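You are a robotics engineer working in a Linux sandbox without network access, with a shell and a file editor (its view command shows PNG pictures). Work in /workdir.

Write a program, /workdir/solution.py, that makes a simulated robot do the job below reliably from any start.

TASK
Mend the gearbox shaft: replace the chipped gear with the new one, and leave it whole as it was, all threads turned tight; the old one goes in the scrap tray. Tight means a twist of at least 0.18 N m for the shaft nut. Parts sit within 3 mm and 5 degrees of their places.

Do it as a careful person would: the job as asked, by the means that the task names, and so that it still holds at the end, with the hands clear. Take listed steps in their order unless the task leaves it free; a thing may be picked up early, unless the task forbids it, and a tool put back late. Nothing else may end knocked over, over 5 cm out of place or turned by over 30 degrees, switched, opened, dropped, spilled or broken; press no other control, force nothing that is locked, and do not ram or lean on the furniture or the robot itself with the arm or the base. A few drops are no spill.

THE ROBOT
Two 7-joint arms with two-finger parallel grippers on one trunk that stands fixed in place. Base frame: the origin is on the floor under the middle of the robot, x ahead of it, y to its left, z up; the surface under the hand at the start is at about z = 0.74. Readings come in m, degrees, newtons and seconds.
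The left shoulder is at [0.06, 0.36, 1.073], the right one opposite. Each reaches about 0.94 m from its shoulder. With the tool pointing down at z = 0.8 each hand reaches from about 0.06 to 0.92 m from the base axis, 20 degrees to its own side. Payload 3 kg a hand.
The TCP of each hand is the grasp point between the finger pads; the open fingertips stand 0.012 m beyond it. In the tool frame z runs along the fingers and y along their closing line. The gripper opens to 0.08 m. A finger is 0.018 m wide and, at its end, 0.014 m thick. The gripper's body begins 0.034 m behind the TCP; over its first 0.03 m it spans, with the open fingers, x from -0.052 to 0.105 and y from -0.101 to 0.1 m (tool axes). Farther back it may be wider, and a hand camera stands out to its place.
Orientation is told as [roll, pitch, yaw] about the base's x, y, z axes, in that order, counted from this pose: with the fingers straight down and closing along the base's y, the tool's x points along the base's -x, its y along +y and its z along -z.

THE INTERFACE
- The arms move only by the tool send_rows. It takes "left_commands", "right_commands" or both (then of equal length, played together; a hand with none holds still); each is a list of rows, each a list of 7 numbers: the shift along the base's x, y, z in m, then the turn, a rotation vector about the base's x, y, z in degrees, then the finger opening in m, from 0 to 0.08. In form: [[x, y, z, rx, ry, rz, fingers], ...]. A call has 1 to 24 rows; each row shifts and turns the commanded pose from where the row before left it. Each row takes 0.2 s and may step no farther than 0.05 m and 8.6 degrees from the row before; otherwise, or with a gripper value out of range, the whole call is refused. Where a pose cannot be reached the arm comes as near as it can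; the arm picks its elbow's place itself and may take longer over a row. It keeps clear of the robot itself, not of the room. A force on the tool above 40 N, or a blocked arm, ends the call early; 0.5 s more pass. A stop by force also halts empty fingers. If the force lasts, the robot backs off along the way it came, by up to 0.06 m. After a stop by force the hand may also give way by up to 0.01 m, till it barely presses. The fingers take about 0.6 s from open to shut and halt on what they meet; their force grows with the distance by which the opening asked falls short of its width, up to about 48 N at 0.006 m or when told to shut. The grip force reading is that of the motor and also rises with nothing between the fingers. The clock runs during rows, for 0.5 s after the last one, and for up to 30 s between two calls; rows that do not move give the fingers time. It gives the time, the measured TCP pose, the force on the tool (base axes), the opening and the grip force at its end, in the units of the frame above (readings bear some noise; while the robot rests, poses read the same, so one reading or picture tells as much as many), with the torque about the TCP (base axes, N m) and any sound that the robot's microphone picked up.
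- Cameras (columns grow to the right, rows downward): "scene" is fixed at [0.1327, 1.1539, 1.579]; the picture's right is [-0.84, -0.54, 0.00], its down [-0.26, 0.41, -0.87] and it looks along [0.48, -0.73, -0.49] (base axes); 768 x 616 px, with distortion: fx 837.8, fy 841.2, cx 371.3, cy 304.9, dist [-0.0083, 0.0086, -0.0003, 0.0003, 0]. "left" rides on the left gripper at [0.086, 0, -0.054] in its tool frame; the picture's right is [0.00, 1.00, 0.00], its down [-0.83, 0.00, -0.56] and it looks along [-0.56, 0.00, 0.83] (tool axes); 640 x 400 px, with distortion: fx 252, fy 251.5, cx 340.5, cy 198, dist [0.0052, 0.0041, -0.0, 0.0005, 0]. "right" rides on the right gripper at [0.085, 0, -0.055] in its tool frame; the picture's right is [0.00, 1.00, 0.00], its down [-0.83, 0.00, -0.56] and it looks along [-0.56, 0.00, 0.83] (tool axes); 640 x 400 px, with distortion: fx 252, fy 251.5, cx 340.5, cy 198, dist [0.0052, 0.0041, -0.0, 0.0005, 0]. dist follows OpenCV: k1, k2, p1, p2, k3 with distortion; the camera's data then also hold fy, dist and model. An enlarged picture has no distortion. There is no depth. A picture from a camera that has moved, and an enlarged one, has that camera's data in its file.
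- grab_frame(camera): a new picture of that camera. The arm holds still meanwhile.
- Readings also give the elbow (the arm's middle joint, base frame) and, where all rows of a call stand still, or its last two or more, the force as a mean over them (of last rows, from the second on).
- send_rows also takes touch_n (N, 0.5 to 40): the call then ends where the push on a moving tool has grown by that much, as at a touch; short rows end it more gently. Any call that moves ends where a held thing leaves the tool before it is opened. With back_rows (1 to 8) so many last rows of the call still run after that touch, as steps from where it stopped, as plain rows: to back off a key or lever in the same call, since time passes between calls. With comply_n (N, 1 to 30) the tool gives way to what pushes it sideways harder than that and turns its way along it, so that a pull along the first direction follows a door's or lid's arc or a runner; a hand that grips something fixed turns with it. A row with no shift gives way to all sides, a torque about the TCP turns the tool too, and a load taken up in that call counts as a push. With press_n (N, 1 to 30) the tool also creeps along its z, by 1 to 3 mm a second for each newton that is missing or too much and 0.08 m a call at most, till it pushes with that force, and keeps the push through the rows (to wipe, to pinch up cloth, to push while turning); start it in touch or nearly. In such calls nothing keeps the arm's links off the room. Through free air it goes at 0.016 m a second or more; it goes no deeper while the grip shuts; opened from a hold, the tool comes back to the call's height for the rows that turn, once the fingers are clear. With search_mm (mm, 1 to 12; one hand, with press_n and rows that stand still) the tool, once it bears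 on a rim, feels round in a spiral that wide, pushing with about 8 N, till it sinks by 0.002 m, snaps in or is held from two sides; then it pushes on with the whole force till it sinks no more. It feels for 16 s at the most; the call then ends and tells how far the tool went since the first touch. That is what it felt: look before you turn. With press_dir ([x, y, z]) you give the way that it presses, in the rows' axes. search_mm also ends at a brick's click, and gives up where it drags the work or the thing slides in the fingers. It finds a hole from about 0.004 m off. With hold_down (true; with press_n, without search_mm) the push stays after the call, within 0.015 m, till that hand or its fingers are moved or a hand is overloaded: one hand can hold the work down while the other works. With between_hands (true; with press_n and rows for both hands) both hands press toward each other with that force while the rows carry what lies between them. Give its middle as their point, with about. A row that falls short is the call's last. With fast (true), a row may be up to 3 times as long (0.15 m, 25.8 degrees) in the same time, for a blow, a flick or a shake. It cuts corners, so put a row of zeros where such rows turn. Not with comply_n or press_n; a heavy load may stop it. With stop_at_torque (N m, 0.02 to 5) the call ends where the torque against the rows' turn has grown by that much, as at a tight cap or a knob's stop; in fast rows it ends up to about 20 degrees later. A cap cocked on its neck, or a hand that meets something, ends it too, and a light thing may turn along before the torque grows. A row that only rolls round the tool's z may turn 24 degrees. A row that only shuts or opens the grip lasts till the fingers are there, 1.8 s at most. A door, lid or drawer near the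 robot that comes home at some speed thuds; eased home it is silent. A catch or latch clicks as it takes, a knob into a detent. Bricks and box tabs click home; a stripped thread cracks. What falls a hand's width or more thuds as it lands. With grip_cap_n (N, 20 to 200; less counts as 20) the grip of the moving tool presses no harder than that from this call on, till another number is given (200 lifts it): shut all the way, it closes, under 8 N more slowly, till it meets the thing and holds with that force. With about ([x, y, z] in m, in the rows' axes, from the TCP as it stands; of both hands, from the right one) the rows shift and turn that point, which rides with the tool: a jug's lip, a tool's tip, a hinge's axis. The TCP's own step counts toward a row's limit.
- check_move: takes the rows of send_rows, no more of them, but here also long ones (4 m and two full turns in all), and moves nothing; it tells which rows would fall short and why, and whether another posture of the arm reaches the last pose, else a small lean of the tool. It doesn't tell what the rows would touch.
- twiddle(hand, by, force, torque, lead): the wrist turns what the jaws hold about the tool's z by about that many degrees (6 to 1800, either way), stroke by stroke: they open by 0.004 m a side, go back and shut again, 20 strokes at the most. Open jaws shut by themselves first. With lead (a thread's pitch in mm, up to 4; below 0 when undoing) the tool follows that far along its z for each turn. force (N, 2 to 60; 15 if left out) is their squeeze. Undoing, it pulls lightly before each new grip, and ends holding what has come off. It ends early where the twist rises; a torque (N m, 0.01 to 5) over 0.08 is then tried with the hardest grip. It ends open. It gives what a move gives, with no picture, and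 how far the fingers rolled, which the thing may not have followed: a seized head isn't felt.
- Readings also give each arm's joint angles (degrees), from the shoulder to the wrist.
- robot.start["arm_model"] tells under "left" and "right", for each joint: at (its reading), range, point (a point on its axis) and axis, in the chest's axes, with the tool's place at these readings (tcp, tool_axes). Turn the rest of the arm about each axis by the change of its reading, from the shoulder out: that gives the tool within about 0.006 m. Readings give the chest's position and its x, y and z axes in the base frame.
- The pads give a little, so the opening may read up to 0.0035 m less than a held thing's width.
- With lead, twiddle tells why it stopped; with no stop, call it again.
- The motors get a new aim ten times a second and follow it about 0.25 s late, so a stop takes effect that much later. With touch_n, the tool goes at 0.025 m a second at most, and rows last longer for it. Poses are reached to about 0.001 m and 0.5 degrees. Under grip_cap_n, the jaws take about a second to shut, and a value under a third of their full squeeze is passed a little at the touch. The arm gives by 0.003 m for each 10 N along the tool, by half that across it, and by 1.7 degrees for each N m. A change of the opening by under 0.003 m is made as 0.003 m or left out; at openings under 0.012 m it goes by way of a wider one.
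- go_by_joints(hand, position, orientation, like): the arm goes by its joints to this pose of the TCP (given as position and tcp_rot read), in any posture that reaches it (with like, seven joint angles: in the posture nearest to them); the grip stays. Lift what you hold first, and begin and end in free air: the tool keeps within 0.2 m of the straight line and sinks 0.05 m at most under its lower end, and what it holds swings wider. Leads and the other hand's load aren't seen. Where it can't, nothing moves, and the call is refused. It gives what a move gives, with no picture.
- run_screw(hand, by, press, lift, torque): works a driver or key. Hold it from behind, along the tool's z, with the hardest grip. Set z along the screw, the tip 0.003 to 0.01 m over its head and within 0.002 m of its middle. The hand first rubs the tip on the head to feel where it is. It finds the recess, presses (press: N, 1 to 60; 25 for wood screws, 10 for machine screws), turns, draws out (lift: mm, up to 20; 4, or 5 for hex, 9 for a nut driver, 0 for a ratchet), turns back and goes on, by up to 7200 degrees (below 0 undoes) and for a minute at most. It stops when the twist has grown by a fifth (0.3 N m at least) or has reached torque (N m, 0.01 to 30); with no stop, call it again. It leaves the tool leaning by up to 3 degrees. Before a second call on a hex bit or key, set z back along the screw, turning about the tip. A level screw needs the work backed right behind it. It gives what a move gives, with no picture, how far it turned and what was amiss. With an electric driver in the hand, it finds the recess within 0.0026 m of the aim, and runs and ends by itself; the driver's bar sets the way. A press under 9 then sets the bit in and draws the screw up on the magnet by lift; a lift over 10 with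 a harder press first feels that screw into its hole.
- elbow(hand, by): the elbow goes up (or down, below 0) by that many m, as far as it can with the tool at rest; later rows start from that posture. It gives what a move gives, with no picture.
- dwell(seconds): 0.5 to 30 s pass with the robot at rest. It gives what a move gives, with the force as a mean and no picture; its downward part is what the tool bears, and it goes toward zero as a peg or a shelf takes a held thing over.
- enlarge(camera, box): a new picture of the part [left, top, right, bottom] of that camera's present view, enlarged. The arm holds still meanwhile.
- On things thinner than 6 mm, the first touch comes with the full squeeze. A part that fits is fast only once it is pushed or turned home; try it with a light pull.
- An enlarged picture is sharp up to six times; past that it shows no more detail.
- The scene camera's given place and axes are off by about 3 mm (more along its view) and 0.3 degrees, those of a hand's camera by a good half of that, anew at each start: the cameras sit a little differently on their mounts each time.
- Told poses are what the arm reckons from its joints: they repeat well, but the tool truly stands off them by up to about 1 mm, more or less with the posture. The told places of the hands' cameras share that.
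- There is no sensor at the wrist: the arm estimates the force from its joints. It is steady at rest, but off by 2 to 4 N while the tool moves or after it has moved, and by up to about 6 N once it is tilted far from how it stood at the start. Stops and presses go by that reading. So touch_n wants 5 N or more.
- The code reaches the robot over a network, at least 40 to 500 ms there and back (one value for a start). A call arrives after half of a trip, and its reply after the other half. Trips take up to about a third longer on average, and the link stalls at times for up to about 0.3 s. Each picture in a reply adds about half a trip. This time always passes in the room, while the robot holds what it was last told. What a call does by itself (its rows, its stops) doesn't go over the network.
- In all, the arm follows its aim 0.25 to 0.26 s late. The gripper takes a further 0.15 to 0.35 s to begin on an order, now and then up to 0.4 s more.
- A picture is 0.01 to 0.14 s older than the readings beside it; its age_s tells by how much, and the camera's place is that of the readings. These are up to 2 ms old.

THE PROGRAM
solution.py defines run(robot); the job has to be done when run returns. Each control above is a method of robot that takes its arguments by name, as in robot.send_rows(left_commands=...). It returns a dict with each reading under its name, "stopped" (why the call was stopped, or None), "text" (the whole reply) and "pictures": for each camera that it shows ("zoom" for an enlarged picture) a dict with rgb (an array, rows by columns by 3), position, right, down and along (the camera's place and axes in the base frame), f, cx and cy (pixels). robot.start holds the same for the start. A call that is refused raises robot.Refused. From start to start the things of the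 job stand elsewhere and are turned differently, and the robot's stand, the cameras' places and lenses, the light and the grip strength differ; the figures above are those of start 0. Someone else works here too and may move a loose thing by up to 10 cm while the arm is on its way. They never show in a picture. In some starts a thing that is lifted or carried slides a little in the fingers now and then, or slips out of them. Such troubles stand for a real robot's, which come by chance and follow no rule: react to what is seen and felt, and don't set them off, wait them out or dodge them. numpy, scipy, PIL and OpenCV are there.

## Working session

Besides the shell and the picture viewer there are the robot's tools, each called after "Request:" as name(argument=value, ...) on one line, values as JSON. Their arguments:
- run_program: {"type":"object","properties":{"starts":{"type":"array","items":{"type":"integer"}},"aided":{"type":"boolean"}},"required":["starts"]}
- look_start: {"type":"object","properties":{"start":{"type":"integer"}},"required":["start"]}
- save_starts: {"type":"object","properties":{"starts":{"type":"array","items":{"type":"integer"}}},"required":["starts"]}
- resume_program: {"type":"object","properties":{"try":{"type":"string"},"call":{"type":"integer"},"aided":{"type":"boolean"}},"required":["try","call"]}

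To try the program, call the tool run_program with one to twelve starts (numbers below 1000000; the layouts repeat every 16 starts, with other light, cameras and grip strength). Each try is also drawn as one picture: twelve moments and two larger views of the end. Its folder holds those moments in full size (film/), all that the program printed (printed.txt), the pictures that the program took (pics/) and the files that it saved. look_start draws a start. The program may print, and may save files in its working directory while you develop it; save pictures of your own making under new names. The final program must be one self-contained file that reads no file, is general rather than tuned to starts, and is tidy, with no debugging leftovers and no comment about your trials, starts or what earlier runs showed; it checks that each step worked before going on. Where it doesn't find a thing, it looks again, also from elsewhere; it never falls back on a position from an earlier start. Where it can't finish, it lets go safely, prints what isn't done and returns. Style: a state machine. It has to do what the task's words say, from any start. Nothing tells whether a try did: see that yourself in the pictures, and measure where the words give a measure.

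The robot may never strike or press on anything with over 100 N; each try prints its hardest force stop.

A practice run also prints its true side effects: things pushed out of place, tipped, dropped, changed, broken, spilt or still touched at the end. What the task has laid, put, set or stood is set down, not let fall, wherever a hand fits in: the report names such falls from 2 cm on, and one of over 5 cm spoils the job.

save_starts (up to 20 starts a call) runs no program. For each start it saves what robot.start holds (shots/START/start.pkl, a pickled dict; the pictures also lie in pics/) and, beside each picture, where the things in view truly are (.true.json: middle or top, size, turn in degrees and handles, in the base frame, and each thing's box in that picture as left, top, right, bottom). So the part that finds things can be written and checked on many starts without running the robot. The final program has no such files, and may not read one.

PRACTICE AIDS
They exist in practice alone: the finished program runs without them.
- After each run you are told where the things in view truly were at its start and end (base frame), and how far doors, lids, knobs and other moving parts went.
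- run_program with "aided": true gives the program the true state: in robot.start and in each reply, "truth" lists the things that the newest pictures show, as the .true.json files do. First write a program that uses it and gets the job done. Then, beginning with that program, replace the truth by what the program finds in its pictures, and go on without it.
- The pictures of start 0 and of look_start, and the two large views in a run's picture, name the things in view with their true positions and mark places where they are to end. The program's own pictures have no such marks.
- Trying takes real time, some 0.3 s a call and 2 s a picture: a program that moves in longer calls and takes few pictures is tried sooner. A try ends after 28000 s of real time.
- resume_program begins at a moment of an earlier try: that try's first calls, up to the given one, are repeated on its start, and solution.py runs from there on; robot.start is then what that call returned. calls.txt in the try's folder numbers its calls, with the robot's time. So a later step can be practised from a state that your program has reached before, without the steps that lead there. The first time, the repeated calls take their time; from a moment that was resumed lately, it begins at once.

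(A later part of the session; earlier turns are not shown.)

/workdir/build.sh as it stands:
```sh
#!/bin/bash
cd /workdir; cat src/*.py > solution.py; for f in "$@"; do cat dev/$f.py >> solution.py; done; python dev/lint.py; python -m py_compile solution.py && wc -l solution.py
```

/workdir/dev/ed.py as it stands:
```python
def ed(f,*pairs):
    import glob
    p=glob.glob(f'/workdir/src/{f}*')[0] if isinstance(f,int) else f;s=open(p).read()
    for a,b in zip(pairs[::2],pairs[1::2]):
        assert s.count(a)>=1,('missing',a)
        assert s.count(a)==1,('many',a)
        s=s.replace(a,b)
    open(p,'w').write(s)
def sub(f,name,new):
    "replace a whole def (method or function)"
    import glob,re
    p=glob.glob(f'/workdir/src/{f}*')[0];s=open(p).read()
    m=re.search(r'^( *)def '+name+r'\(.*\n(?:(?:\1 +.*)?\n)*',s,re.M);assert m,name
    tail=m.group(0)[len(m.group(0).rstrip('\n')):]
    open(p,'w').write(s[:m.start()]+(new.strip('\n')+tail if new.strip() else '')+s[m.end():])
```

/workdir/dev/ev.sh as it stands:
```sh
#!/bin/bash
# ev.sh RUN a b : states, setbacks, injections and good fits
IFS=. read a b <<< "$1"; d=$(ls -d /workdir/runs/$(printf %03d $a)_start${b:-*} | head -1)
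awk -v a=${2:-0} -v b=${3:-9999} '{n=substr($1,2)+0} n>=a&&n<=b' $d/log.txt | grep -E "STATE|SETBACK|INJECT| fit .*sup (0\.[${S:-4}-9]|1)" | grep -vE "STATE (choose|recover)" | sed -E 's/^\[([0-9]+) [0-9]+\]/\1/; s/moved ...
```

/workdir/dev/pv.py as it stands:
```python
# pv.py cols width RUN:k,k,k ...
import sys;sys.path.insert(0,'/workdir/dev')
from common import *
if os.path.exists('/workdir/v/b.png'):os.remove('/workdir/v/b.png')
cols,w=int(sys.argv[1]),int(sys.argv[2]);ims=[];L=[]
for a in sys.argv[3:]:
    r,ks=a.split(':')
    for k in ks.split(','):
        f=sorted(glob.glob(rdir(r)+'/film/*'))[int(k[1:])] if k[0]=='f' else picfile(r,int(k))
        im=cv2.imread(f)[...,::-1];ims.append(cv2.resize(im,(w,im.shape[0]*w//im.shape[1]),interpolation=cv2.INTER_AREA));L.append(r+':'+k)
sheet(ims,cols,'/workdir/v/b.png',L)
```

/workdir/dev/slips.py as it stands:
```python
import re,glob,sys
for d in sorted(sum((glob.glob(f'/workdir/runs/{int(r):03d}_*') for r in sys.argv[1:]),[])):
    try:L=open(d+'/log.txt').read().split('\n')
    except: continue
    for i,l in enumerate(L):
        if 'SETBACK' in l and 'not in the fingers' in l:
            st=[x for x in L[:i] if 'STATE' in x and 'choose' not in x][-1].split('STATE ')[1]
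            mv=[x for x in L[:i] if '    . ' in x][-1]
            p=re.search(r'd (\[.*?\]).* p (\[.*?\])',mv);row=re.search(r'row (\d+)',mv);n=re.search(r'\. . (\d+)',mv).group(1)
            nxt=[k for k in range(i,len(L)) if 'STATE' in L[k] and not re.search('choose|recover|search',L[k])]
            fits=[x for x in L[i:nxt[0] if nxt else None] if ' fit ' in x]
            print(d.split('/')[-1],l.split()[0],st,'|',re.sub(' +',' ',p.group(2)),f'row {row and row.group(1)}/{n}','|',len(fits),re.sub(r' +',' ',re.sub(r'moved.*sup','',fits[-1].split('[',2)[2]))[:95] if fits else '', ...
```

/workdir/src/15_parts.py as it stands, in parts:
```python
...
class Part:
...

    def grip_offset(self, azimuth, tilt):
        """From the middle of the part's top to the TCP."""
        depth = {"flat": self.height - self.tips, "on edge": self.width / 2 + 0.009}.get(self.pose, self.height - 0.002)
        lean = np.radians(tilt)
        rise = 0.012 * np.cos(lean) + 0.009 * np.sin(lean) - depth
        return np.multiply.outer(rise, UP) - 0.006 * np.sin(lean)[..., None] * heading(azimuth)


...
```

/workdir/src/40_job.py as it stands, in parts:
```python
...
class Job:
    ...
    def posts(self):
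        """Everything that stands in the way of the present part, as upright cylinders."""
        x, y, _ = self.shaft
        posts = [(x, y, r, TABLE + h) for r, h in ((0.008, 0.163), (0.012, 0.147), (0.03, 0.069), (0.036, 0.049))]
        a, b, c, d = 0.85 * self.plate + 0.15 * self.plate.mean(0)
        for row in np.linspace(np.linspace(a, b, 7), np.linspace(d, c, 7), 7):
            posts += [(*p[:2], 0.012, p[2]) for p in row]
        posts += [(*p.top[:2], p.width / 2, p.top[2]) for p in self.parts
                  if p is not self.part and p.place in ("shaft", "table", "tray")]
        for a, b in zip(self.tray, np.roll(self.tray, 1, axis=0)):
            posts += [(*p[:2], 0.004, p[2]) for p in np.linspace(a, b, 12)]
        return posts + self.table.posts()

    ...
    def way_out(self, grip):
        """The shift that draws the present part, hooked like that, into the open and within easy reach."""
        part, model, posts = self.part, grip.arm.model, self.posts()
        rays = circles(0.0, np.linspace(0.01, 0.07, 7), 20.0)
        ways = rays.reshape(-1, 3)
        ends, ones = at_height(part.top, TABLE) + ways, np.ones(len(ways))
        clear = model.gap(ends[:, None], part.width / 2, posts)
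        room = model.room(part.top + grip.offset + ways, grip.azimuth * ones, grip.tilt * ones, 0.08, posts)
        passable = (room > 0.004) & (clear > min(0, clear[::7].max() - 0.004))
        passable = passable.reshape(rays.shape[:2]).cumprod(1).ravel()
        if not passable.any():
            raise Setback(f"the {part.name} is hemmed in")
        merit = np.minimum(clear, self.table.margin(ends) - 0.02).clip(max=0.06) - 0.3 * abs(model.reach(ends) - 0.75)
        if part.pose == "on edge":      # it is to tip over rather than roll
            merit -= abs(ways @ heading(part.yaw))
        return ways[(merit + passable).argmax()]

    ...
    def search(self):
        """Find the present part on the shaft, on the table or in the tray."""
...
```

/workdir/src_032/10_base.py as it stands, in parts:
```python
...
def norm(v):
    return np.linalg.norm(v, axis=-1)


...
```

Request:
resume_program(try="032_start13", call=192, aided=true)

```text
start 13: the program ran to its end; ended at 528 s after 66 calls; force stops 0; side effects: none; picture: runs/034_start13/film.png
truly, at the start (base frame, m): large gear middle [0.77, 0.17, 0.778], turned -90.0 degrees; synchro hub middle [0.77, 0.17, 0.795], turned -90.0 degrees; brass synchro ring middle [0.77, 0.17, 0.805], turned -90.0 degrees; new gear middle [0.864, 0.095, 0.751], turned 8.0 degrees; black spacer middle [0.77, 0.17, 0.831], turned -90.0 degrees; small gear middle [0.77, 0.17, 0.849], turned -90.0 degrees; synchro hub middle [0.77, 0.17, 0.866], turned -90.0 degrees; ball bearing middle [0.77, 0.17, 0.88], turned -90.0 degrees; shaft nut middle [0.77, 0.17, 0.895], turned -90.0 degrees; chipped gear middle [0.77, 0.17, 0.813], turned -90.0 degrees; scrap tray top [0.82, -0.13, 0.744],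 turned -90.0 degrees; scrap tray middle [0.82, -0.13, 0.755], turned -90.0 degrees
truly, at the end (base frame, m): large gear middle [0.77, 0.17, 0.778], turned -90.0 degrees; synchro hub middle [0.77, 0.17, 0.795], turned -90.0 degrees; brass synchro ring middle [0.77, 0.17, 0.805], turned -90.0 degrees; new gear middle [0.77, 0.17, 0.813], turned 5.0 degrees; black spacer middle [0.635, 0.235, 0.747], turned -87.0 degrees; small gear middle [0.665, 0.34, 0.751], turned -77.0 degrees; brass synchro ring middle [0.665, 0.34, 0.758], turned -77.0 degrees; synchro hub middle [0.756, 0.519, 0.749], turned -62.0 degrees; ball bearing middle [0.74, 0.415, 0.747], turned -65.0 degrees; shaft nut middle [0.635, 0.445, 0.746], turned 74.0 degrees; chipped gear middle [0.807, -0.136, 0.755], turned -139.0 degrees; scrap tray top [0.834, -0.147, 0.744], turned -91.0 degrees; leaflet middle [0.923, 0.467, 0.873], turned -78.0 degrees; top left locker door middle [0.804, -0.651, 1.357], turned to 0.0 degrees (shut 0.0, open 105.0); scrap tray middle [0.834, -0.147, 0.755], turned -91.0 degrees
truly, parts that move: top left locker door turns from 0 (shut) to 105 (open) degrees: 0 at the start, 0 to 0 on the way, 0 at the end
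Not done: the shaft nut is not in its place; the ball bearing is not in its place; the synchro hub is not in its place; the small gear is not in its place; the spacer is not in its place; the nut has not been tightened
calls 258 sim 528 real 127
```

Request:
resume_program(try="032_start0", call=254, aided=true)

```text
start 0: the program ran to its end; ended at 585 s after 71 calls; force stops 0; side effects: gb nut on the floor; picture: runs/035_start0/film.png
truly, at the start (base frame, m): large gear middle [0.77, 0.17, 0.778], turned -90.0 degrees; synchro hub middle [0.77, 0.17, 0.795], turned -90.0 degrees; brass synchro ring middle [0.77, 0.17, 0.805], turned -90.0 degrees; new gear middle [0.766, 0.011, 0.751], turned -121.0 degrees; black spacer middle [0.77, 0.17, 0.831], turned -90.0 degrees; small gear middle [0.77, 0.17, 0.849], turned -90.0 degrees; synchro hub middle [0.77, 0.17, 0.866], turned -90.0 degrees; ball bearing middle [0.77, 0.17, 0.88], turned -90.0 degrees; shaft nut middle [0.77, 0.17, 0.895], turned -90.0 degrees; chipped gear middle [0.77, 0.17, 0.813], turned -90.0 degrees; scrap tray top [0.82, -0.13, 0.744], turned -90.0 degrees; scrap tray middle [0.82, -0.13, 0.755], turned -90.0 degrees
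truly, at the end (base frame, m): large gear middle [0.77, 0.17, 0.778], turned -90.0 degrees; synchro hub middle [0.77, 0.17, 0.795], turned -90.0 degrees; brass synchro ring middle [0.77, 0.17, 0.805], turned -90.0 degrees; new gear middle [0.77, 0.17, 0.813], turned -85.0 degrees; black spacer middle [0.77, 0.17, 0.831], turned -157.0 degrees; small gear middle [0.656, 0.219, 0.751], turned -82.0 degrees; brass synchro ring middle [0.677, 0.201, 0.757], turned -97.0 degrees; synchro hub middle [0.671, 0.143, 0.749], turned -45.0 degrees; ball bearing middle [0.605, 0.339, 0.747], turned -72.0 degrees; shaft nut middle [0.624, -0.325, 0.015], turned 77.0 degrees; chipped gear middle [0.819, -0.132, 0.755], turned -147.0 degrees; scrap tray top [0.82, -0.13, 0.744], turned -90.0 degrees; top left locker door middle [0.804, -0.651, 1.357], turned to 0.0 degrees (shut 0.0, open 105.0); leaflet middle [0.95, 0.354, 0.873], turned -92.0 degrees
truly, parts that move: top left locker door turns from 0 (shut) to 105 (open) degrees: 0 at the start, 0 to 0 on the way, 0 at the end
fetch: the synchro ring is out of reach
fetch: the synchro ring is out of reach
fetch: the synchro ring is out of reach
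fetch: the synchro ring is out of reach
fetch: the synchro ring is out of reach
fetch: the synchro ring is out of reach
fetch: the synchro ring is out of reach
fetch: the synchro ring is out of reach
fetch: the synchro ring is out of reach
fetch: the synchro ring is not in the fingers
fetch: the synchro ring is out of reach
fetch: the synchro ring is out of reach
fetch: the synchro ring is out of reach
fetch: the synchro ring is out of reach
fetch: the synchro ring is out of reach
fetch: the synchro ring is out of reach
Not done: the shaft nut is not in its place; the ball bearing is not in its place; the synchro hub is not in its place; the synchro ring is not in its place; the small gear is not in its place; the nut has not been tightened
calls 325 sim 585 real 126
```

```bash
cd /workdir; S=3 dev/ev.sh 35.0 254 300 | uniq | cut -c1-150 | awk 'NR<14 || /SETBACK/==0 && NR%9==0' | head -30; python dev/pv.py 3 420 35.0:3,4,f6; python dev/slips.py 26 29 33 2>&1 | tail -15 | cut -c1-200
```

```text
254 search small gear
256 fit #1 [0.6534 0.2104 0.7875] sup 0.31/0.09 ERR [7.4 -0.6 25.5] yaw -87.0 tilt 0
257 fit #2 [0.6427 0.2107 0.7501] sup 0.52/0.20 ERR [-3.3 -0.3 -11.9] yaw -87.0 tilt 0
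257 fit #2 [0.6483 0.2103 0.7717] sup 0.46/0.11 ERR [2.3 -0.7 9.7] yaw -87.0 tilt 0
257 fit #2 [0.6484 0.2103 0.7718] sup 0.46/0.09 ERR [2.4 -0.7 9.8] yaw -87.0 tilt 0
257 fit #2 [0.6451 0.2105 0.7592] sup 0.46/0.11 ERR [-0.9 -0.5 -2.8] yaw -87.0 tilt 0
257 fit #2 [0.6451 0.2105 0.7596] sup 0.83/0.77 ERR [-0.9 -0.5 -2.4] yaw -87.0 tilt 0
257 fit #2 [0.645 0.2105 0.7596] sup 0.82/0.77 ERR [-1. -0.5 -2.4] yaw -87.0 tilt 0
257 fit #2 [0.6451 0.2104 0.7597] sup 0.81/0.75 ERR [-0.9 -0.6 -2.3] yaw -87.0 tilt 0
257 fit #2 [0.6451 0.2105 0.7596] sup 0.82/0.77 ERR [-0.9 -0.5 -2.4] yaw -87.0 tilt 0
257 fit #2 [0.6477 0.2103 0.7694] sup 0.49/0.14 ERR [1.7 -0.7 7.4] yaw -87.0 tilt 0
257 fit #2 [0.6478 0.2103 0.7696] sup 0.49/0.14 ERR [1.8 -0.7 7.6] yaw -87.0 tilt 0
257 fit #2 [0.6541 0.2098 0.7936] sup 0.60/0.30 ERR [8.1 -1.2 31.6] yaw -87.0 tilt 0
260 fit #4 [0.6539 0.1972 0.759 ] sup 0.36/0.27 
263 fit #6 [0.6537 0.1971 0.7555] sup 0.33/0.30 
269 search synchro ring
278 fetch synchro ring
284 fetch synchro ring
287 search synchro ring
293 fit #26 [0.6581 0.1993 0.781 ] sup 0.36/0.32 
026_start1 [222 fetch small gear | [0.8271 0.3272 0.8984] row 5/6 | 6 0.8317 0.326 0.7572] 0.80/0.70 ERR [ 0.7 -1. -4.8] yaw -75.0 tilt 0 -> fetch
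026_start11 [167 fetch chipped gear | [ 0.6931 -0.0494 0.9399] row 6/6 | 4  0.7623 -0.0287 0.7535] 0.61/0.41  -> fetch
026_start14 [273 screw shaft nut | [0.8198 0.1199 0.9164] row None/1 | 0  -> give_up
026_start2 [242 fetch synchro hub | [0.782 0.5947 0.8673] row 4/6 | 2 0.7765 0.5905 0.7566] 0.81/0.62 ERR [ 0.5 0.5 -1.4] yaw -56.0 tilt 0 -> fetch
026_start3 [95 pull_off ball bearing | [0.7699 0.1705 0.94 ] row 6/6 | 0  -> pull_off
026_start3 [177 fetch chipped gear | [0.6932 0.0382 0.8748] row 4/6 | 2 0.6963 0.0432 0.7613] 0.75/0.61 ERR [ 1.3 0.2 -0.7] yaw -104.0 tilt 0 -> fetch
026_start5 [95 park ball bearing | [0.6358 0.3847 0.8294] row 4/5 | 6 0.6384 0.3842 0.7504] 0.83/0.66 ERR [ 1.4 0.2 -4.6] yaw -60.0 tilt 0 -> pull_off
029_start10 [78 park shaft nut | [0.7391 0.2644 0.8846] row 10/24 | 2 0.805 0.3146 0.7514] 0.82/0.48  -> pull_off
029_start10 [92 park ball bearing | [0.6549 0.3386 0.8004] row 10/13 | 2 0.6773 0.3033 0.7522] 1.00/1.00  -> pull_off
029_start3 [280 slide_on ball bearing | [0.7074 0.3404 0.8084] row 5/13 | 2 0.6902 0.3617 0.7526] 1.00/1.00 ERR [ 0.2 0.7 -2.4] yaw -71.0 tilt 0 -> fetch
029_start5 [263 slide_on shaft nut | [0.7862 0.3517 0.8486] row 11/24 | 2 0.7833 0.3796 0.7514] 0.66/0.34 ERR [ 2.3 0.6 -1.6] yaw 0.0 tilt 0 -> fetch
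029_start6 [200 slide_on spacer | [0.7506 0.2155 0.9343] row 7/10 | 47  0.8506 -0.4423 0.8534] 0.08/0.07 ERR [ 108.6 -704.3 80.4] yaw 13.0 tilt 90 -> give_up
029_start7 [225 slide_on synchro hub | [0.806 0.4802 0.7998] row 5/19 | 2 0.8025 0.5437 0.7557] 0.94/0.88 ERR [ 0.5 0.7 -2.3] yaw -56.0 tilt 0 -> fetch
033_start2 [200 slide_on new gear | [0.6687 0.0532 0.7995] row 5/12 | 9 0.632 0.0203 0.766 ] 0.67/0.34 ERR [2. 0.3 4. ] yaw -87.0 tilt 0 -> fetch
033_start2 [259 slide_on synchro ring | [0.7348 0.3478 0.8177] row 4/12 | 5 0.7236 0.3808 0.7479] 0.78/0.62  -> fetch
```

View /workdir/v/b.png

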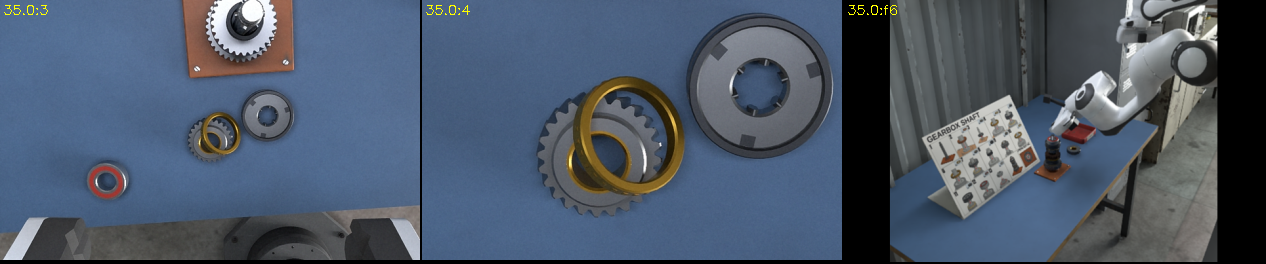

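```bash
cd /workdir && python - <<'E'
import sys;sys.path.insert(0,'dev')
from ed import *
ed(15,'''    def grip_offset(self''','''    def leans_on(self, other):
        return self.pose == "leaning" and norm((self.top - other.top)[:2]) < (self.width + other.width) / 3

    def grip_offset(self''')
ed(40,'''if p is not self.part and p.place in ("shaft", "table", "tray")]''','''if p is not self.part and p.place in ("shaft", "table", "tray") and not self.part.leans_on(p)]''',
'''        if part.pose == "on edge":      # it is''','''        merit += part.awry * norm(ways).clip(max=0.05)
        if part.pose == "on edge":      # it is''')
E
./build.sh hooks
```

```text
1492 solution.py
```

Request:
run_program(starts=[96,97,98,99,100,101,103,105,107,109,110,111])

```text
start 96: the program ran to its end; ended at 682 s after 323 calls; force stops 0; side effects: none; picture: runs/036_start96/film.png
truly, at the start (base frame, m): large gear middle [0.77, 0.17, 0.778], turned -90.0 degrees; synchro hub middle [0.77, 0.17, 0.795], turned -90.0 degrees; brass synchro ring middle [0.77, 0.17, 0.805], turned -90.0 degrees; new gear middle [0.766, 0.011, 0.751], turned -121.0 degrees; black spacer middle [0.77, 0.17, 0.831], turned -90.0 degrees; small gear middle [0.77, 0.17, 0.849], turned -90.0 degrees; synchro hub middle [0.77, 0.17, 0.866], turned -90.0 degrees; ball bearing middle [0.77, 0.17, 0.88], turned -90.0 degrees; shaft nut middle [0.77, 0.17, 0.895], turned -90.0 degrees; chipped gear middle [0.77, 0.17, 0.813], turned -90.0 degrees; scrap tray top [0.82, -0.13, 0.744], turned -90.0 degrees
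truly, at the end (base frame, m): large gear middle [0.77, 0.17, 0.778], turned -90.0 degrees; synchro hub middle [0.77, 0.17, 0.795], turned -90.0 degrees; brass synchro ring middle [0.77, 0.17, 0.805], turned -90.0 degrees; new gear middle [0.77, 0.17, 0.813], turned -95.0 degrees; black spacer middle [0.77, 0.17, 0.831], turned -86.0 degrees; small gear middle [0.77, 0.17, 0.849], turned -75.0 degrees; brass synchro ring middle [0.77, 0.17, 0.856], turned -74.0 degrees; synchro hub middle [0.77, 0.17, 0.866], turned -90.0 degrees; ball bearing middle [0.77, 0.17, 0.88], turned -80.0 degrees; shaft nut middle [0.77, 0.17, 0.895], turned -70.0 degrees; chipped gear middle [0.82, -0.133, 0.755], turned -148.0 degrees; scrap tray top [0.82, -0.13, 0.744], turned -90.0 degrees; leaflet middle [0.95, 0.354, 0.873], turned -92.0 degrees
truly, parts that move: top left locker door turns from 0 (shut) to 105 (open) degrees: 0 at the start, 0 to 0 on the way, 0 at the end
fetch: the synchro hub is not where it was
Done
calls 323 sim 682 real 867

start 97: the program ran to its end; ended at 656 s after 321 calls; force stops 0; side effects: none; picture: runs/036_start97/film.png
truly, at the start (base frame, m): large gear middle [0.77, 0.17, 0.778], turned -90.0 degrees; brass synchro ring middle [0.77, 0.17, 0.785], turned -90.0 degrees; synchro hub middle [0.77, 0.17, 0.795], turned -90.0 degrees; brass synchro ring middle [0.77, 0.17, 0.805], turned -90.0 degrees; new gear middle [0.767, 0.023, 0.751], turned -68.0 degrees; black spacer middle [0.77, 0.17, 0.831], turned -90.0 degrees; small gear middle [0.77, 0.17, 0.849], turned -90.0 degrees; brass synchro ring middle [0.77, 0.17, 0.856], turned -90.0 degrees; synchro hub middle [0.77, 0.17, 0.866], turned -90.0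 degrees; ball bearing middle [0.77, 0.17, 0.88], turned -90.0 degrees; shaft nut middle [0.77, 0.17, 0.895], turned -90.0 degrees; chipped gear middle [0.77, 0.17, 0.813], turned -90.0 degrees; scrap tray top [0.82, -0.13, 0.744], turned -90.0 degrees
truly, at the end (base frame, m): large gear middle [0.77, 0.17, 0.778], turned -90.0 degrees; brass synchro ring middle [0.77, 0.17, 0.785], turned -90.0 degrees; synchro hub middle [0.77, 0.17, 0.795], turned -90.0 degrees; brass synchro ring middle [0.77, 0.17, 0.805], turned -90.0 degrees; new gear middle [0.77, 0.17, 0.813], turned -56.0 degrees; black spacer middle [0.77, 0.17, 0.831], turned -86.0 degrees; small gear middle [0.77, 0.17, 0.849], turned -65.0 degrees; brass synchro ring middle [0.77, 0.17, 0.856], turned -65.0 degrees; synchro hub middle [0.77, 0.17, 0.866], turned -90.0 degrees; ball bearing middle [0.77, 0.17, 0.88], turned -80.0 degrees; shaft nut middle [0.77, 0.17, 0.895], turned -70.0 degrees; chipped gear middle [0.82, -0.132, 0.755], turned -131.0 degrees; scrap tray top [0.82, -0.13, 0.744], turned -90.0 degrees; top left locker door middle [0.804, -0.651, 1.357], turned to 0.0 degrees (shut 0.0, open 105.0); leaflet middle [0.977, 0.503, 0.873], turned -80.0 degrees
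truly, parts that move: top left locker door turns from 0 (shut) to 105 (open) degrees: 0 at the start, 0 to 0 on the way, 0 at the end
Done
calls 321 sim 656 real 833

start 98: the program ran to its end; ended at 746 s after 323 calls; force stops 0; side effects: none; picture: runs/036_start98/film.png
truly, at the start (base frame, m): large gear middle [0.77, 0.17, 0.778], turned -90.0 degrees; synchro hub middle [0.77, 0.17, 0.795], turned -90.0 degrees; brass synchro ring middle [0.77, 0.17, 0.805], turned -90.0 degrees; new gear middle [0.628, 0.014, 0.751], turned -79.0 degrees; black spacer middle [0.77, 0.17, 0.831], turned -90.0 degrees; small gear middle [0.77, 0.17, 0.849], turned -90.0 degrees; synchro hub middle [0.77, 0.17, 0.866], turned -90.0 degrees; ball bearing middle [0.77, 0.17, 0.88], turned -90.0 degrees; shaft nut middle [0.77, 0.17, 0.895], turned -90.0 degrees; chipped gear middle [0.77, 0.17, 0.813], turned -90.0 degrees; scrap tray top [0.82, -0.13, 0.744], turned -90.0 degrees; scrap tray middle [0.82, -0.13, 0.755], turned -90.0 degrees
truly, at the end (base frame, m): large gear middle [0.77, 0.17, 0.778], turned -90.0 degrees; synchro hub middle [0.77, 0.17, 0.795], turned -90.0 degrees; brass synchro ring middle [0.77, 0.17, 0.805], turned -90.0 degrees; new gear middle [0.77, 0.17, 0.813], turned -56.0 degrees; black spacer middle [0.77, 0.17, 0.831], turned -81.0 degrees; small gear middle [0.77, 0.17, 0.849], turned -94.0 degrees; brass synchro ring middle [0.77, 0.17, 0.856], turned -94.0 degrees; synchro hub middle [0.77, 0.17, 0.866], turned -90.0 degrees; ball bearing middle [0.77, 0.17, 0.88], turned -81.0 degrees; shaft nut middle [0.77, 0.17, 0.895], turned -70.0 degrees; chipped gear middle [0.821, -0.132, 0.755], turned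 -148.0 degrees; scrap tray top [0.82, -0.13, 0.744], turned -90.0 degrees; leaflet middle [0.924, 0.465, 0.873], turned -109.0 degrees; top left locker door middle [0.804, -0.651, 1.357], turned to 0.0 degrees (shut 0.0, open 105.0)
truly, parts that move: top left locker door turns from 0 (shut) to 105 (open) degrees: 0 at the start, 0 to 0 on the way, 0 at the end
slide_on: the spacer is not in the fingers
fetch: the spacer is not where it was
Done
calls 323 sim 746 real 905

start 99: the program ran to its end; ended at 747 s after 366 calls; force stops 0; side effects: none; picture: runs/036_start99/film.png
truly, at the start (base frame, m): large gear middle [0.77, 0.17, 0.778], turned -90.0 degrees; synchro hub middle [0.77, 0.17, 0.795], turned -90.0 degrees; brass synchro ring middle [0.77, 0.17, 0.805], turned -90.0 degrees; new gear middle [0.875, 0.119, 0.751], turned -6.0 degrees; black spacer middle [0.77, 0.17, 0.831], turned -90.0 degrees; small gear middle [0.77, 0.17, 0.849], turned -90.0 degrees; synchro hub middle [0.77, 0.17, 0.866], turned -90.0 degrees; ball bearing middle [0.77, 0.17, 0.88], turned -90.0 degrees; shaft nut middle [0.77, 0.17, 0.895], turned -90.0 degrees; chipped gear middle [0.77, 0.17, 0.813], turned -90.0 degrees; scrap tray top [0.82, -0.13, 0.744], turned -90.0 degrees
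truly, at the end (base frame, m): large gear middle [0.77, 0.17, 0.778], turned -90.0 degrees; synchro hub middle [0.77, 0.17, 0.795], turned -90.0 degrees; brass synchro ring middle [0.77, 0.17, 0.805], turned -90.0 degrees; new gear middle [0.77, 0.17, 0.813], turned 30.0 degrees; black spacer middle [0.77, 0.17, 0.831], turned -85.0 degrees; small gear middle [0.77, 0.17, 0.849], turned -95.0 degrees; brass synchro ring middle [0.77, 0.17, 0.856], turned -95.0 degrees; synchro hub middle [0.77, 0.17, 0.866], turned -90.0 degrees; ball bearing middle [0.77, 0.17, 0.88], turned -80.0 degrees; shaft nut middle [0.77, 0.17, 0.895], turned -71.0 degrees; chipped gear middle [0.82, -0.131, 0.755], turned 170.0 degrees; scrap tray top [0.82, -0.13, 0.744], turned -90.0 degrees; leaflet middle [1.021, 0.469, 0.873], turned -99.0 degrees
truly, parts that move: top left locker door turns from 0 (shut) to 105 (open) degrees: 0 at the start, 0 to 0 on the way, 0 at the end
fetch: the chipped gear is not where it was
Done
calls 366 sim 747 real 901

start 100: the program ran to its end; ended at 562 s after 304 calls; force stops 0; side effects: none; picture: runs/036_start100/film.png
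truly, at the start (base frame, m): large gear middle [0.77, 0.17, 0.778], turned -90.0 degrees; synchro hub middle [0.77, 0.17, 0.795], turned -90.0 degrees; brass synchro ring middle [0.77, 0.17, 0.805], turned -90.0 degrees; new gear middle [0.68, -0.079, 0.751], turned -157.0 degrees; black spacer middle [0.77, 0.17, 0.831], turned -90.0 degrees; small gear middle [0.77, 0.17, 0.849], turned -90.0 degrees; synchro hub middle [0.77, 0.17, 0.866], turned -90.0 degrees; ball bearing middle [0.77, 0.17, 0.88], turned -90.0 degrees; shaft nut middle [0.77, 0.17, 0.895], turned -90.0 degrees; chipped gear middle [0.77, 0.17, 0.813], turned -90.0 degrees; scrap tray top [0.82, -0.13, 0.744], turned -90.0 degrees; scrap tray middle [0.82, -0.13, 0.755], turned -90.0 degrees
truly, at the end (base frame, m): large gear middle [0.77, 0.17, 0.778], turned -90.0 degrees; synchro hub middle [0.77, 0.17, 0.795], turned -90.0 degrees; brass synchro ring middle [0.77, 0.17, 0.805], turned -90.0 degrees; new gear middle [0.77, 0.17, 0.813], turned -131.0 degrees; black spacer middle [0.77, 0.17, 0.831], turned -85.0 degrees; small gear middle [0.77, 0.17, 0.849], turned -65.0 degrees; brass synchro ring middle [0.77, 0.17, 0.856], turned -65.0 degrees; synchro hub middle [0.77, 0.17, 0.866], turned -90.0 degrees; ball bearing middle [0.77, 0.17, 0.88], turned -84.0 degrees; shaft nut middle [0.77, 0.17, 0.895], turned -70.0 degrees; chipped gear middle [0.82, -0.127, 0.755], turned -147.0 degrees; scrap tray top [0.82, -0.13, 0.744], turned -90.0 degrees; top left locker door middle [0.804, -0.651, 1.357], turned to 0.0 degrees (shut 0.0, open 105.0); leaflet middle [0.983, 0.445, 0.873], turned -74.0 degrees
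truly, parts that move: top left locker door turns from 0 (shut) to 105 (open) degrees: 0 at the start, 0 to 0 on the way, 0 at the end
Done
calls 304 sim 562 real 746

start 101: the program ran to its end; ended at 635 s after 326 calls; force stops 0; side effects: none; picture: runs/036_start101/film.png
truly, at the start (base frame, m): large gear middle [0.77, 0.17, 0.778], turned -90.0 degrees; brass synchro ring middle [0.77, 0.17, 0.785], turned -90.0 degrees; synchro hub middle [0.77, 0.17, 0.795], turned -90.0 degrees; brass synchro ring middle [0.77, 0.17, 0.805], turned -90.0 degrees; new gear middle [0.882, 0.073, 0.751], turned -108.0 degrees; black spacer middle [0.77, 0.17, 0.831], turned -90.0 degrees; small gear middle [0.77, 0.17, 0.849], turned -90.0 degrees; brass synchro ring middle [0.77, 0.17, 0.856], turned -90.0 degrees; synchro hub middle [0.77, 0.17, 0.866], turned -90.0 degrees; ball bearing middle [0.77, 0.17, 0.88], turned -90.0 degrees; shaft nut middle [0.77, 0.17, 0.895], turned -90.0 degrees; chipped gear middle [0.77, 0.17, 0.813], turned -90.0 degrees; scrap tray top [0.82, -0.13, 0.744], turned -90.0 degrees
truly, at the end (base frame, m): large gear middle [0.77, 0.17, 0.778], turned -90.0 degrees; brass synchro ring middle [0.77, 0.17, 0.785], turned -90.0 degrees; synchro hub middle [0.77, 0.17, 0.795], turned -90.0 degrees; brass synchro ring middle [0.77, 0.17, 0.805], turned -90.0 degrees; new gear middle [0.77, 0.17, 0.813], turned -85.0 degrees; black spacer middle [0.77, 0.17, 0.831], turned -85.0 degrees; small gear middle [0.77, 0.17, 0.849], turned -66.0 degrees; brass synchro ring middle [0.77, 0.171, 0.856], turned -66.0 degrees; synchro hub middle [0.77, 0.17, 0.866], turned -90.0 degrees; ball bearing middle [0.77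, 0.17, 0.88], turned -81.0 degrees; shaft nut middle [0.77, 0.17, 0.895], turned -70.0 degrees; chipped gear middle [0.821, -0.13, 0.755], turned 13.0 degrees; scrap tray top [0.82, -0.13, 0.744], turned -90.0 degrees; top left locker door middle [0.804, -0.651, 1.357], turned to 0.0 degrees (shut 0.0, open 105.0); leaflet middle [0.97, 0.503, 0.873], turned -102.0 degrees
truly, parts that move: top left locker door turns from 0 (shut) to 105 (open) degrees: 0 at the start, 0 to 0 on the way, 0 at the end
scrap: the chipped gear is not in the fingers
slide_on: the small gear is not in the fingers
Done
calls 326 sim 634 real 847

start 103: the program ran to its end; ended at 596 s after 301 calls; force stops 0; side effects: none; picture: runs/036_start103/film.png
truly, at the start (base frame, m): large gear middle [0.77, 0.17, 0.778], turned -90.0 degrees; synchro hub middle [0.77, 0.17, 0.795], turned -90.0 degrees; brass synchro ring middle [0.77, 0.17, 0.805], turned -90.0 degrees; new gear middle [0.714, 0.027, 0.751], turned 102.0 degrees; black spacer middle [0.77, 0.17, 0.831], turned -90.0 degrees; small gear middle [0.77, 0.17, 0.849], turned -90.0 degrees; synchro hub middle [0.77, 0.17, 0.866], turned -90.0 degrees; ball bearing middle [0.77, 0.17, 0.88], turned -90.0 degrees; shaft nut middle [0.77, 0.17, 0.895], turned -90.0 degrees; chipped gear middle [0.77, 0.17, 0.813], turned -90.0 degrees; scrap tray top [0.82, -0.13, 0.744], turned -90.0 degrees
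truly, at the end (base frame, m): large gear middle [0.77, 0.17, 0.778], turned -90.0 degrees; synchro hub middle [0.77, 0.17, 0.795], turned -90.0 degrees; brass synchro ring middle [0.77, 0.17, 0.805], turned -90.0 degrees; new gear middle [0.77, 0.17, 0.813], turned 120.0 degrees; black spacer middle [0.77, 0.17, 0.831], turned -85.0 degrees; small gear middle [0.77, 0.17, 0.849], turned -85.0 degrees; brass synchro ring middle [0.77, 0.17, 0.856], turned -85.0 degrees; synchro hub middle [0.77, 0.17, 0.866], turned -90.0 degrees; ball bearing middle [0.77, 0.17, 0.88], turned -95.0 degrees; shaft nut middle [0.77, 0.17, 0.895], turned -70.0 degrees; chipped gear middle [0.82, -0.13, 0.755], turned -149.0 degrees; scrap tray top [0.82, -0.13, 0.744], turned -90.0 degrees; top left locker door middle [0.804, -0.651, 1.357], turned to 0.0 degrees (shut 0.0, open 105.0); leaflet middle [0.956, 0.34, 0.873], turned -96.0 degrees
truly, parts that move: top left locker door turns from 0 (shut) to 105 (open) degrees: 0 at the start, 0 to 0 on the way, 0 at the end
Done
calls 301 sim 596 real 789

start 105: the program ran to its end; ended at 643 s after 312 calls; force stops 0; side effects: none; picture: runs/036_start105/film.png
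truly, at the start (base frame, m): large gear middle [0.77, -0.03, 0.778], turned -90.0 degrees; brass synchro ring middle [0.77, -0.03, 0.785], turned -90.0 degrees; synchro hub middle [0.77, -0.03, 0.795], turned -90.0 degrees; brass synchro ring middle [0.77, -0.03, 0.805], turned -90.0 degrees; new gear middle [0.858, -0.064, 0.751], turned -120.0 degrees; black spacer middle [0.77, -0.03, 0.831], turned -90.0 degrees; small gear middle [0.77, -0.03, 0.849], turned -90.0 degrees; brass synchro ring middle [0.77, -0.03, 0.856], turned -90.0 degrees; synchro hub middle [0.77, -0.03, 0.866], turned -90.0 degrees; ball bearing middle [0.77, -0.03, 0.88], turned -90.0 degrees; shaft nut middle [0.77, -0.03, 0.895], turned -90.0 degrees; chipped gear middle [0.77, -0.03, 0.813], turned -90.0 degrees; scrap tray top [0.655, -0.175, 0.744], turned -115.0 degrees; scrap tray middle [0.655, -0.175, 0.755], turned -115.0 degrees
truly, at the end (base frame, m): large gear middle [0.77, -0.03, 0.778], turned -90.0 degrees; brass synchro ring middle [0.77, -0.03, 0.785], turned -90.0 degrees; synchro hub middle [0.77, -0.03, 0.795], turned -90.0 degrees; brass synchro ring middle [0.77, -0.03, 0.805], turned -90.0 degrees; new gear middle [0.77, -0.03, 0.813], turned -116.0 degrees; black spacer middle [0.77, -0.03, 0.831], turned -85.0 degrees; small gear middle [0.77, -0.03, 0.849], turned -95.0 degrees; brass synchro ring middle [0.77, -0.03, 0.856], turned -95.0 degrees; synchro hub middle [0.77, -0.03, 0.866], turned -90.0 degrees; ball bearing middle [0.77, -0.03, 0.88], turned -89.0 degrees; shaft nut middle [0.77, -0.03, 0.895], turned -40.0 degrees; chipped gear middle [0.655, -0.175, 0.755], turned -101.0 degrees; scrap tray top [0.655, -0.175, 0.744], turned -115.0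 degrees; leaflet middle [0.902, 0.291, 0.873], turned -95.0 degrees; scrap tray middle [0.655, -0.175, 0.755], turned -115.0 degrees
Done
calls 312 sim 643 real 853

start 107: the program ran to its end; ended at 606 s after 300 calls; force stops 0; side effects: none; picture: runs/036_start107/film.png
truly, at the start (base frame, m): large gear middle [0.77, 0.17, 0.778], turned -90.0 degrees; brass synchro ring middle [0.77, 0.17, 0.785], turned -90.0 degrees; synchro hub middle [0.77, 0.17, 0.795], turned -90.0 degrees; brass synchro ring middle [0.77, 0.17, 0.805], turned -90.0 degrees; new gear middle [0.8, 0.017, 0.751], turned 116.0 degrees; black spacer middle [0.77, 0.17, 0.831], turned -90.0 degrees; small gear middle [0.77, 0.17, 0.849], turned -90.0 degrees; brass synchro ring middle [0.77, 0.17, 0.856], turned -90.0 degrees; synchro hub middle [0.77, 0.17, 0.866], turned -90.0 degrees; ball bearing middle [0.77, 0.17, 0.88], turned -90.0 degrees; shaft nut middle [0.77, 0.17, 0.895], turned -90.0 degrees; chipped gear middle [0.77, 0.17, 0.813], turned -90.0 degrees; scrap tray top [0.82, -0.13, 0.744], turned -90.0 degrees; scrap tray middle [0.82, -0.13, 0.755], turned -90.0 degrees
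truly, at the end (base frame, m): large gear middle [0.77, 0.17, 0.778], turned -90.0 degrees; brass synchro ring middle [0.77, 0.17, 0.785], turned -90.0 degrees; synchro hub middle [0.77, 0.17, 0.795], turned -90.0 degrees; brass synchro ring middle [0.77, 0.17, 0.805], turned -90.0 degrees; new gear middle [0.77, 0.17, 0.813], turned 125.0 degrees; black spacer middle [0.77, 0.17, 0.831], turned -85.0 degrees; small gear middle [0.77, 0.17, 0.849], turned -84.0 degrees; brass synchro ring middle [0.77, 0.17, 0.856], turned -84.0 degrees; synchro hub middle [0.77, 0.17, 0.866], turned -90.0 degrees; ball bearing middle [0.77, 0.17, 0.88], turned -80.0 degrees; shaft nut middle [0.77, 0.17, 0.895], turned -130.0 degrees; chipped gear middle [0.822, -0.134, 0.755], turned -141.0 degrees; scrap tray top [0.82, -0.13, 0.744], turned -90.0 degrees; leaflet middle [0.896, 0.508, 0.873], turned -102.0 degrees; top left locker door middle [0.804, -0.651, 1.357], turned to 0.0 degrees (shut 0.0, open 105.0)
truly, parts that move: top left locker door turns from 0 (shut) to 105 (open) degrees: 0 at the start, 0 to 0 on the way, 0 at the end
Done
calls 300 sim 606 real 805

start 109: the program ran to its end; ended at 672 s after 347 calls; force stops 0; side effects: none; picture: runs/036_start109/film.png
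truly, at the start (base frame, m): large gear middle [0.77, 0.17, 0.778], turned -90.0 degrees; brass synchro ring middle [0.77, 0.17, 0.785], turned -90.0 degrees; synchro hub middle [0.77, 0.17, 0.795], turned -90.0 degrees; brass synchro ring middle [0.77, 0.17, 0.805], turned -90.0 degrees; new gear middle [0.864, 0.095, 0.751], turned 8.0 degrees; black spacer middle [0.77, 0.17, 0.831], turned -90.0 degrees; small gear middle [0.77, 0.17, 0.849], turned -90.0 degrees; brass synchro ring middle [0.77, 0.17, 0.856], turned -90.0 degrees; synchro hub middle [0.77, 0.17, 0.866], turned -90.0 degrees; ball bearing middle [0.77, 0.17, 0.88], turned -90.0 degrees; shaft nut middle [0.77, 0.17, 0.895], turned -90.0 degrees; chipped gear middle [0.77, 0.17, 0.813], turned -90.0 degrees; scrap tray top [0.82, -0.13, 0.744], turned -90.0 degrees; scrap tray middle [0.82, -0.13, 0.755], turned -90.0 degrees
truly, at the end (base frame, m): large gear middle [0.77, 0.17, 0.778], turned -90.0 degrees; brass synchro ring middle [0.77, 0.17, 0.785], turned -90.0 degrees; synchro hub middle [0.77, 0.17, 0.795], turned -90.0 degrees; brass synchro ring middle [0.77, 0.17, 0.805], turned -90.0 degrees; new gear middle [0.77, 0.169, 0.813], turned 75.0 degrees; black spacer middle [0.77, 0.17, 0.831], turned -86.0 degrees; small gear middle [0.77, 0.17, 0.849], turned -85.0 degrees; brass synchro ring middle [0.77, 0.17, 0.856], turned -85.0 degrees; synchro hub middle [0.77, 0.17, 0.866], turned -90.0 degrees; ball bearing middle [0.77, 0.17, 0.88], turned -90.0 degrees; shaft nut middle [0.77, 0.17, 0.895], turned -12.0 degrees; chipped gear middle [0.822, -0.131, 0.755], turned -148.0 degrees; scrap tray top [0.82, -0.13, 0.744], turned -90.0 degrees; leaflet middle [0.923, 0.467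, 0.873], turned -78.0 degrees
scrap: the chipped gear is not in the fingers
Done
calls 347 sim 672 real 861

start 110: the program ran to its end; ended at 593 s after 312 calls; force stops 0; side effects: none; picture: runs/036_start110/film.png
truly, at the start (base frame, m): large gear middle [0.82, 0.12, 0.778], turned -90.0 degrees; synchro hub middle [0.82, 0.12, 0.795], turned -90.0 degrees; brass synchro ring middle [0.82, 0.12, 0.805], turned -90.0 degrees; new gear middle [0.682, -0.118, 0.751], turned 41.0 degrees; black spacer middle [0.82, 0.12, 0.831], turned -90.0 degrees; small gear middle [0.82, 0.12, 0.849], turned -90.0 degrees; brass synchro ring middle [0.82, 0.12, 0.856], turned -90.0 degrees; synchro hub middle [0.82, 0.12, 0.866], turned -90.0 degrees; ball bearing middle [0.82, 0.12, 0.88], turned -90.0 degrees; shaft nut middle [0.82, 0.12, 0.895], turned -90.0 degrees; chipped gear middle [0.82, 0.12, 0.813], turned -90.0 degrees; scrap tray top [0.825, -0.081, 0.744], turned -96.0 degrees
truly, at the end (base frame, m): large gear middle [0.82, 0.12, 0.778], turned -90.0 degrees; synchro hub middle [0.82, 0.12, 0.795], turned -90.0 degrees; brass synchro ring middle [0.82, 0.12, 0.805], turned -90.0 degrees; new gear middle [0.82, 0.12, 0.813], turned 64.0 degrees; black spacer middle [0.82, 0.12, 0.831], turned -85.0 degrees; small gear middle [0.82, 0.12, 0.849], turned -65.0 degrees; brass synchro ring middle [0.82, 0.12, 0.856], turned -65.0 degrees; synchro hub middle [0.82, 0.12, 0.866], turned -90.0 degrees; ball bearing middle [0.82, 0.12, 0.88], turned -82.0 degrees; shaft nut middle [0.82, 0.12, 0.895], turned -73.0 degrees; chipped gear middle [0.824, -0.081, 0.755], turned -106.0 degrees; scrap tray top [0.825, -0.081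, 0.744], turned -96.0 degrees; top left locker door middle [0.854, -0.701, 1.357], turned to 0.0 degrees (shut 0.0, open 105.0); leaflet middle [1.04, 0.35, 0.873], turned -98.0 degrees
truly, parts that move: top left locker door turns from 0 (shut) to 105 (open) degrees: 0 at the start, 0 to 0 on the way, 0 at the end
slide_on: the synchro hub is not in the fingers
Done
calls 312 sim 593 real 790

start 111: the program ran to its end; ended at 709 s after 317 calls; force stops 0; side effects: none; picture: runs/036_start111/film.png
truly, at the start (base frame, m): large gear middle [0.77, 0.17, 0.778], turned -90.0 degrees; synchro hub middle [0.77, 0.17, 0.795], turned -90.0 degrees; brass synchro ring middle [0.77, 0.17, 0.805], turned -90.0 degrees; new gear middle [0.825, 0.054, 0.751], turned -41.0 degrees; black spacer middle [0.77, 0.17, 0.831], turned -90.0 degrees; small gear middle [0.77, 0.17, 0.849], turned -90.0 degrees; synchro hub middle [0.77, 0.17, 0.866], turned -90.0 degrees; ball bearing middle [0.77, 0.17, 0.88], turned -90.0 degrees; shaft nut middle [0.77, 0.17, 0.895], turned -90.0 degrees; chipped gear middle [0.77, 0.17, 0.813], turned -90.0 degrees; scrap tray top [0.82, -0.13, 0.744], turned -90.0 degrees
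truly, at the end (base frame, m): large gear middle [0.77, 0.17, 0.778], turned -90.0 degrees; synchro hub middle [0.77, 0.17, 0.795], turned -90.0 degrees; brass synchro ring middle [0.77, 0.17, 0.805], turned -90.0 degrees; new gear middle [0.77, 0.17, 0.813], turned -57.0 degrees; black spacer middle [0.77, 0.17, 0.831], turned -85.0 degrees; small gear middle [0.77, 0.17, 0.849], turned -85.0 degrees; brass synchro ring middle [0.77, 0.17, 0.856], turned -85.0 degrees; synchro hub middle [0.77, 0.17, 0.866], turned -90.0 degrees; ball bearing middle [0.77, 0.17, 0.88], turned -85.0 degrees; shaft nut middle [0.77, 0.17, 0.895], turned -70.0 degrees; chipped gear middle [0.823, -0.133, 0.755], turned -148.0 degrees; scrap tray top [0.82, -0.13, 0.744], turned -90.0 degrees; top left locker door middle [0.804, -0.651, 1.357], turned to 0.0 degrees (shut 0.0, open 105.0); leaflet middle [0.986, 0.333, 0.873], turned -87.0 degrees
truly, parts that move: top left locker door turns from 0 (shut) to 105 (open) degrees: 0 at the start, 0 to 0 on the way, 0 at the end
Done
calls 317 sim 709 real 911
```

```bash
cd /workdir && cp -r src src_036 && cat > dev/audit.py <<'E'
import glob,re,sys,numpy as np,collections
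C=collections.Counter()
for d in sorted(sum((glob.glob(f'/workdir/runs/{int(r):03d}_*') for r in sys.argv[1:]),[])):
    st=('','');tz=[];F=(0,);low={}
    for l in open(d+'/log.txt'):
        m=re.search(r'STATE (\w+) (.*)',l)
        if m:st=m.groups()
        m=re.search(r'^\[(\d+).* f \[(.*?)\] tz (\S+) o (\S+)',l)
        if m:
            f=np.linalg.norm(eval(m[2]));F=max(F,(round(f),st[0],int(m[1]))) if st[0]!='press' and st[1]!='ball bearing' else F
            if st[0]=='screw':tz.append((float(m[3]),float(m[4])))
        if '!!' in l:
            t=re.sub(r'[-\d.]+','#',l.split('!!')[1].strip()).replace('left','H').replace('right','H')
            if 'changed by as much' not in t or 'sound' in t or 'heard' in t:C[(st[0],t[:200])]+=1
        m=re.search(r'fit #(\d+).*sup (\S+)/',l)
        if m and st[0] not in('search','fetch','drag'):k=(st[0],st[1],m[1]);low[k]=max(low.get(k,0),float(m[2]))
    i=max([i for i,t in enumerate(tz) if t[1]<.031],default=0)
    print(d.split('/')[-1],'twist',round(tz[i][0]-tz[i+1][0],2) if tz[i+1:] else None,'force',F,'least fit',min((v,k) for k,v in low.items()))
for k,v in C.items():print(v,*k)
E
python dev/audit.py 36
```

```text
036_start100 twist 0.45 force (15, 'slide_on', 260) least fit (0.62, ('sight', '', '7'))
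036_start101 twist 0.41 force (16, 'slide_on', 278) least fit (0.62, ('sight', '', '9'))
036_start103 twist 0.64 force (19, 'slide_on', 258) least fit (0.62, ('sight', '', '7'))
036_start105 twist 0.77 force (10, 'unscrew', 72) least fit (0.62, ('sight', '', '8'))
036_start107 twist 0.6 force (12, 'unscrew', 56) least fit (0.62, ('sight', '', '7'))
036_start109 twist 0.57 force (16, 'slide_on', 296) least fit (0.62, ('sight', '', '7'))
036_start110 twist 0.48 force (22, 'slide_on', 264) least fit (0.62, ('sight', '', '7'))
036_start111 twist 0.75 force (12, 'slide_on', 268) least fit (0.62, ('sight', '', '9'))
036_start96 twist 0.66 force (12, 'slide_on', 269) least fit (0.62, ('sight', '', '7'))
036_start97 twist 0.4 force (16, 'slide_on', 258) least fit (0.62, ('sight', '', '7'))
036_start98 twist 0.48 force (16, 'slide_on', 278) least fit (0.62, ('sight', '', '7'))
036_start99 twist 0.86 force (16, 'slide_on', 314) least fit (0.62, ('sight', '', '7'))
17 screw stopped in row # (H hand): the torque grew by the amount asked; the commanded pose is now the measured one
1 scrap heard: thud stopped in row # (H hand): the held thing H the tool; the commanded pose is now the measured one
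3 slide_on stopped in row # (H hand): the held thing H the tool; the commanded pose is now the measured one
1 unscrew stopped in row # (H hand): the held thing H the tool; the commanded pose is now the measured one
1 scrap stopped in row # (H hand): the held thing H the tool; the commanded pose is now the measured one
```

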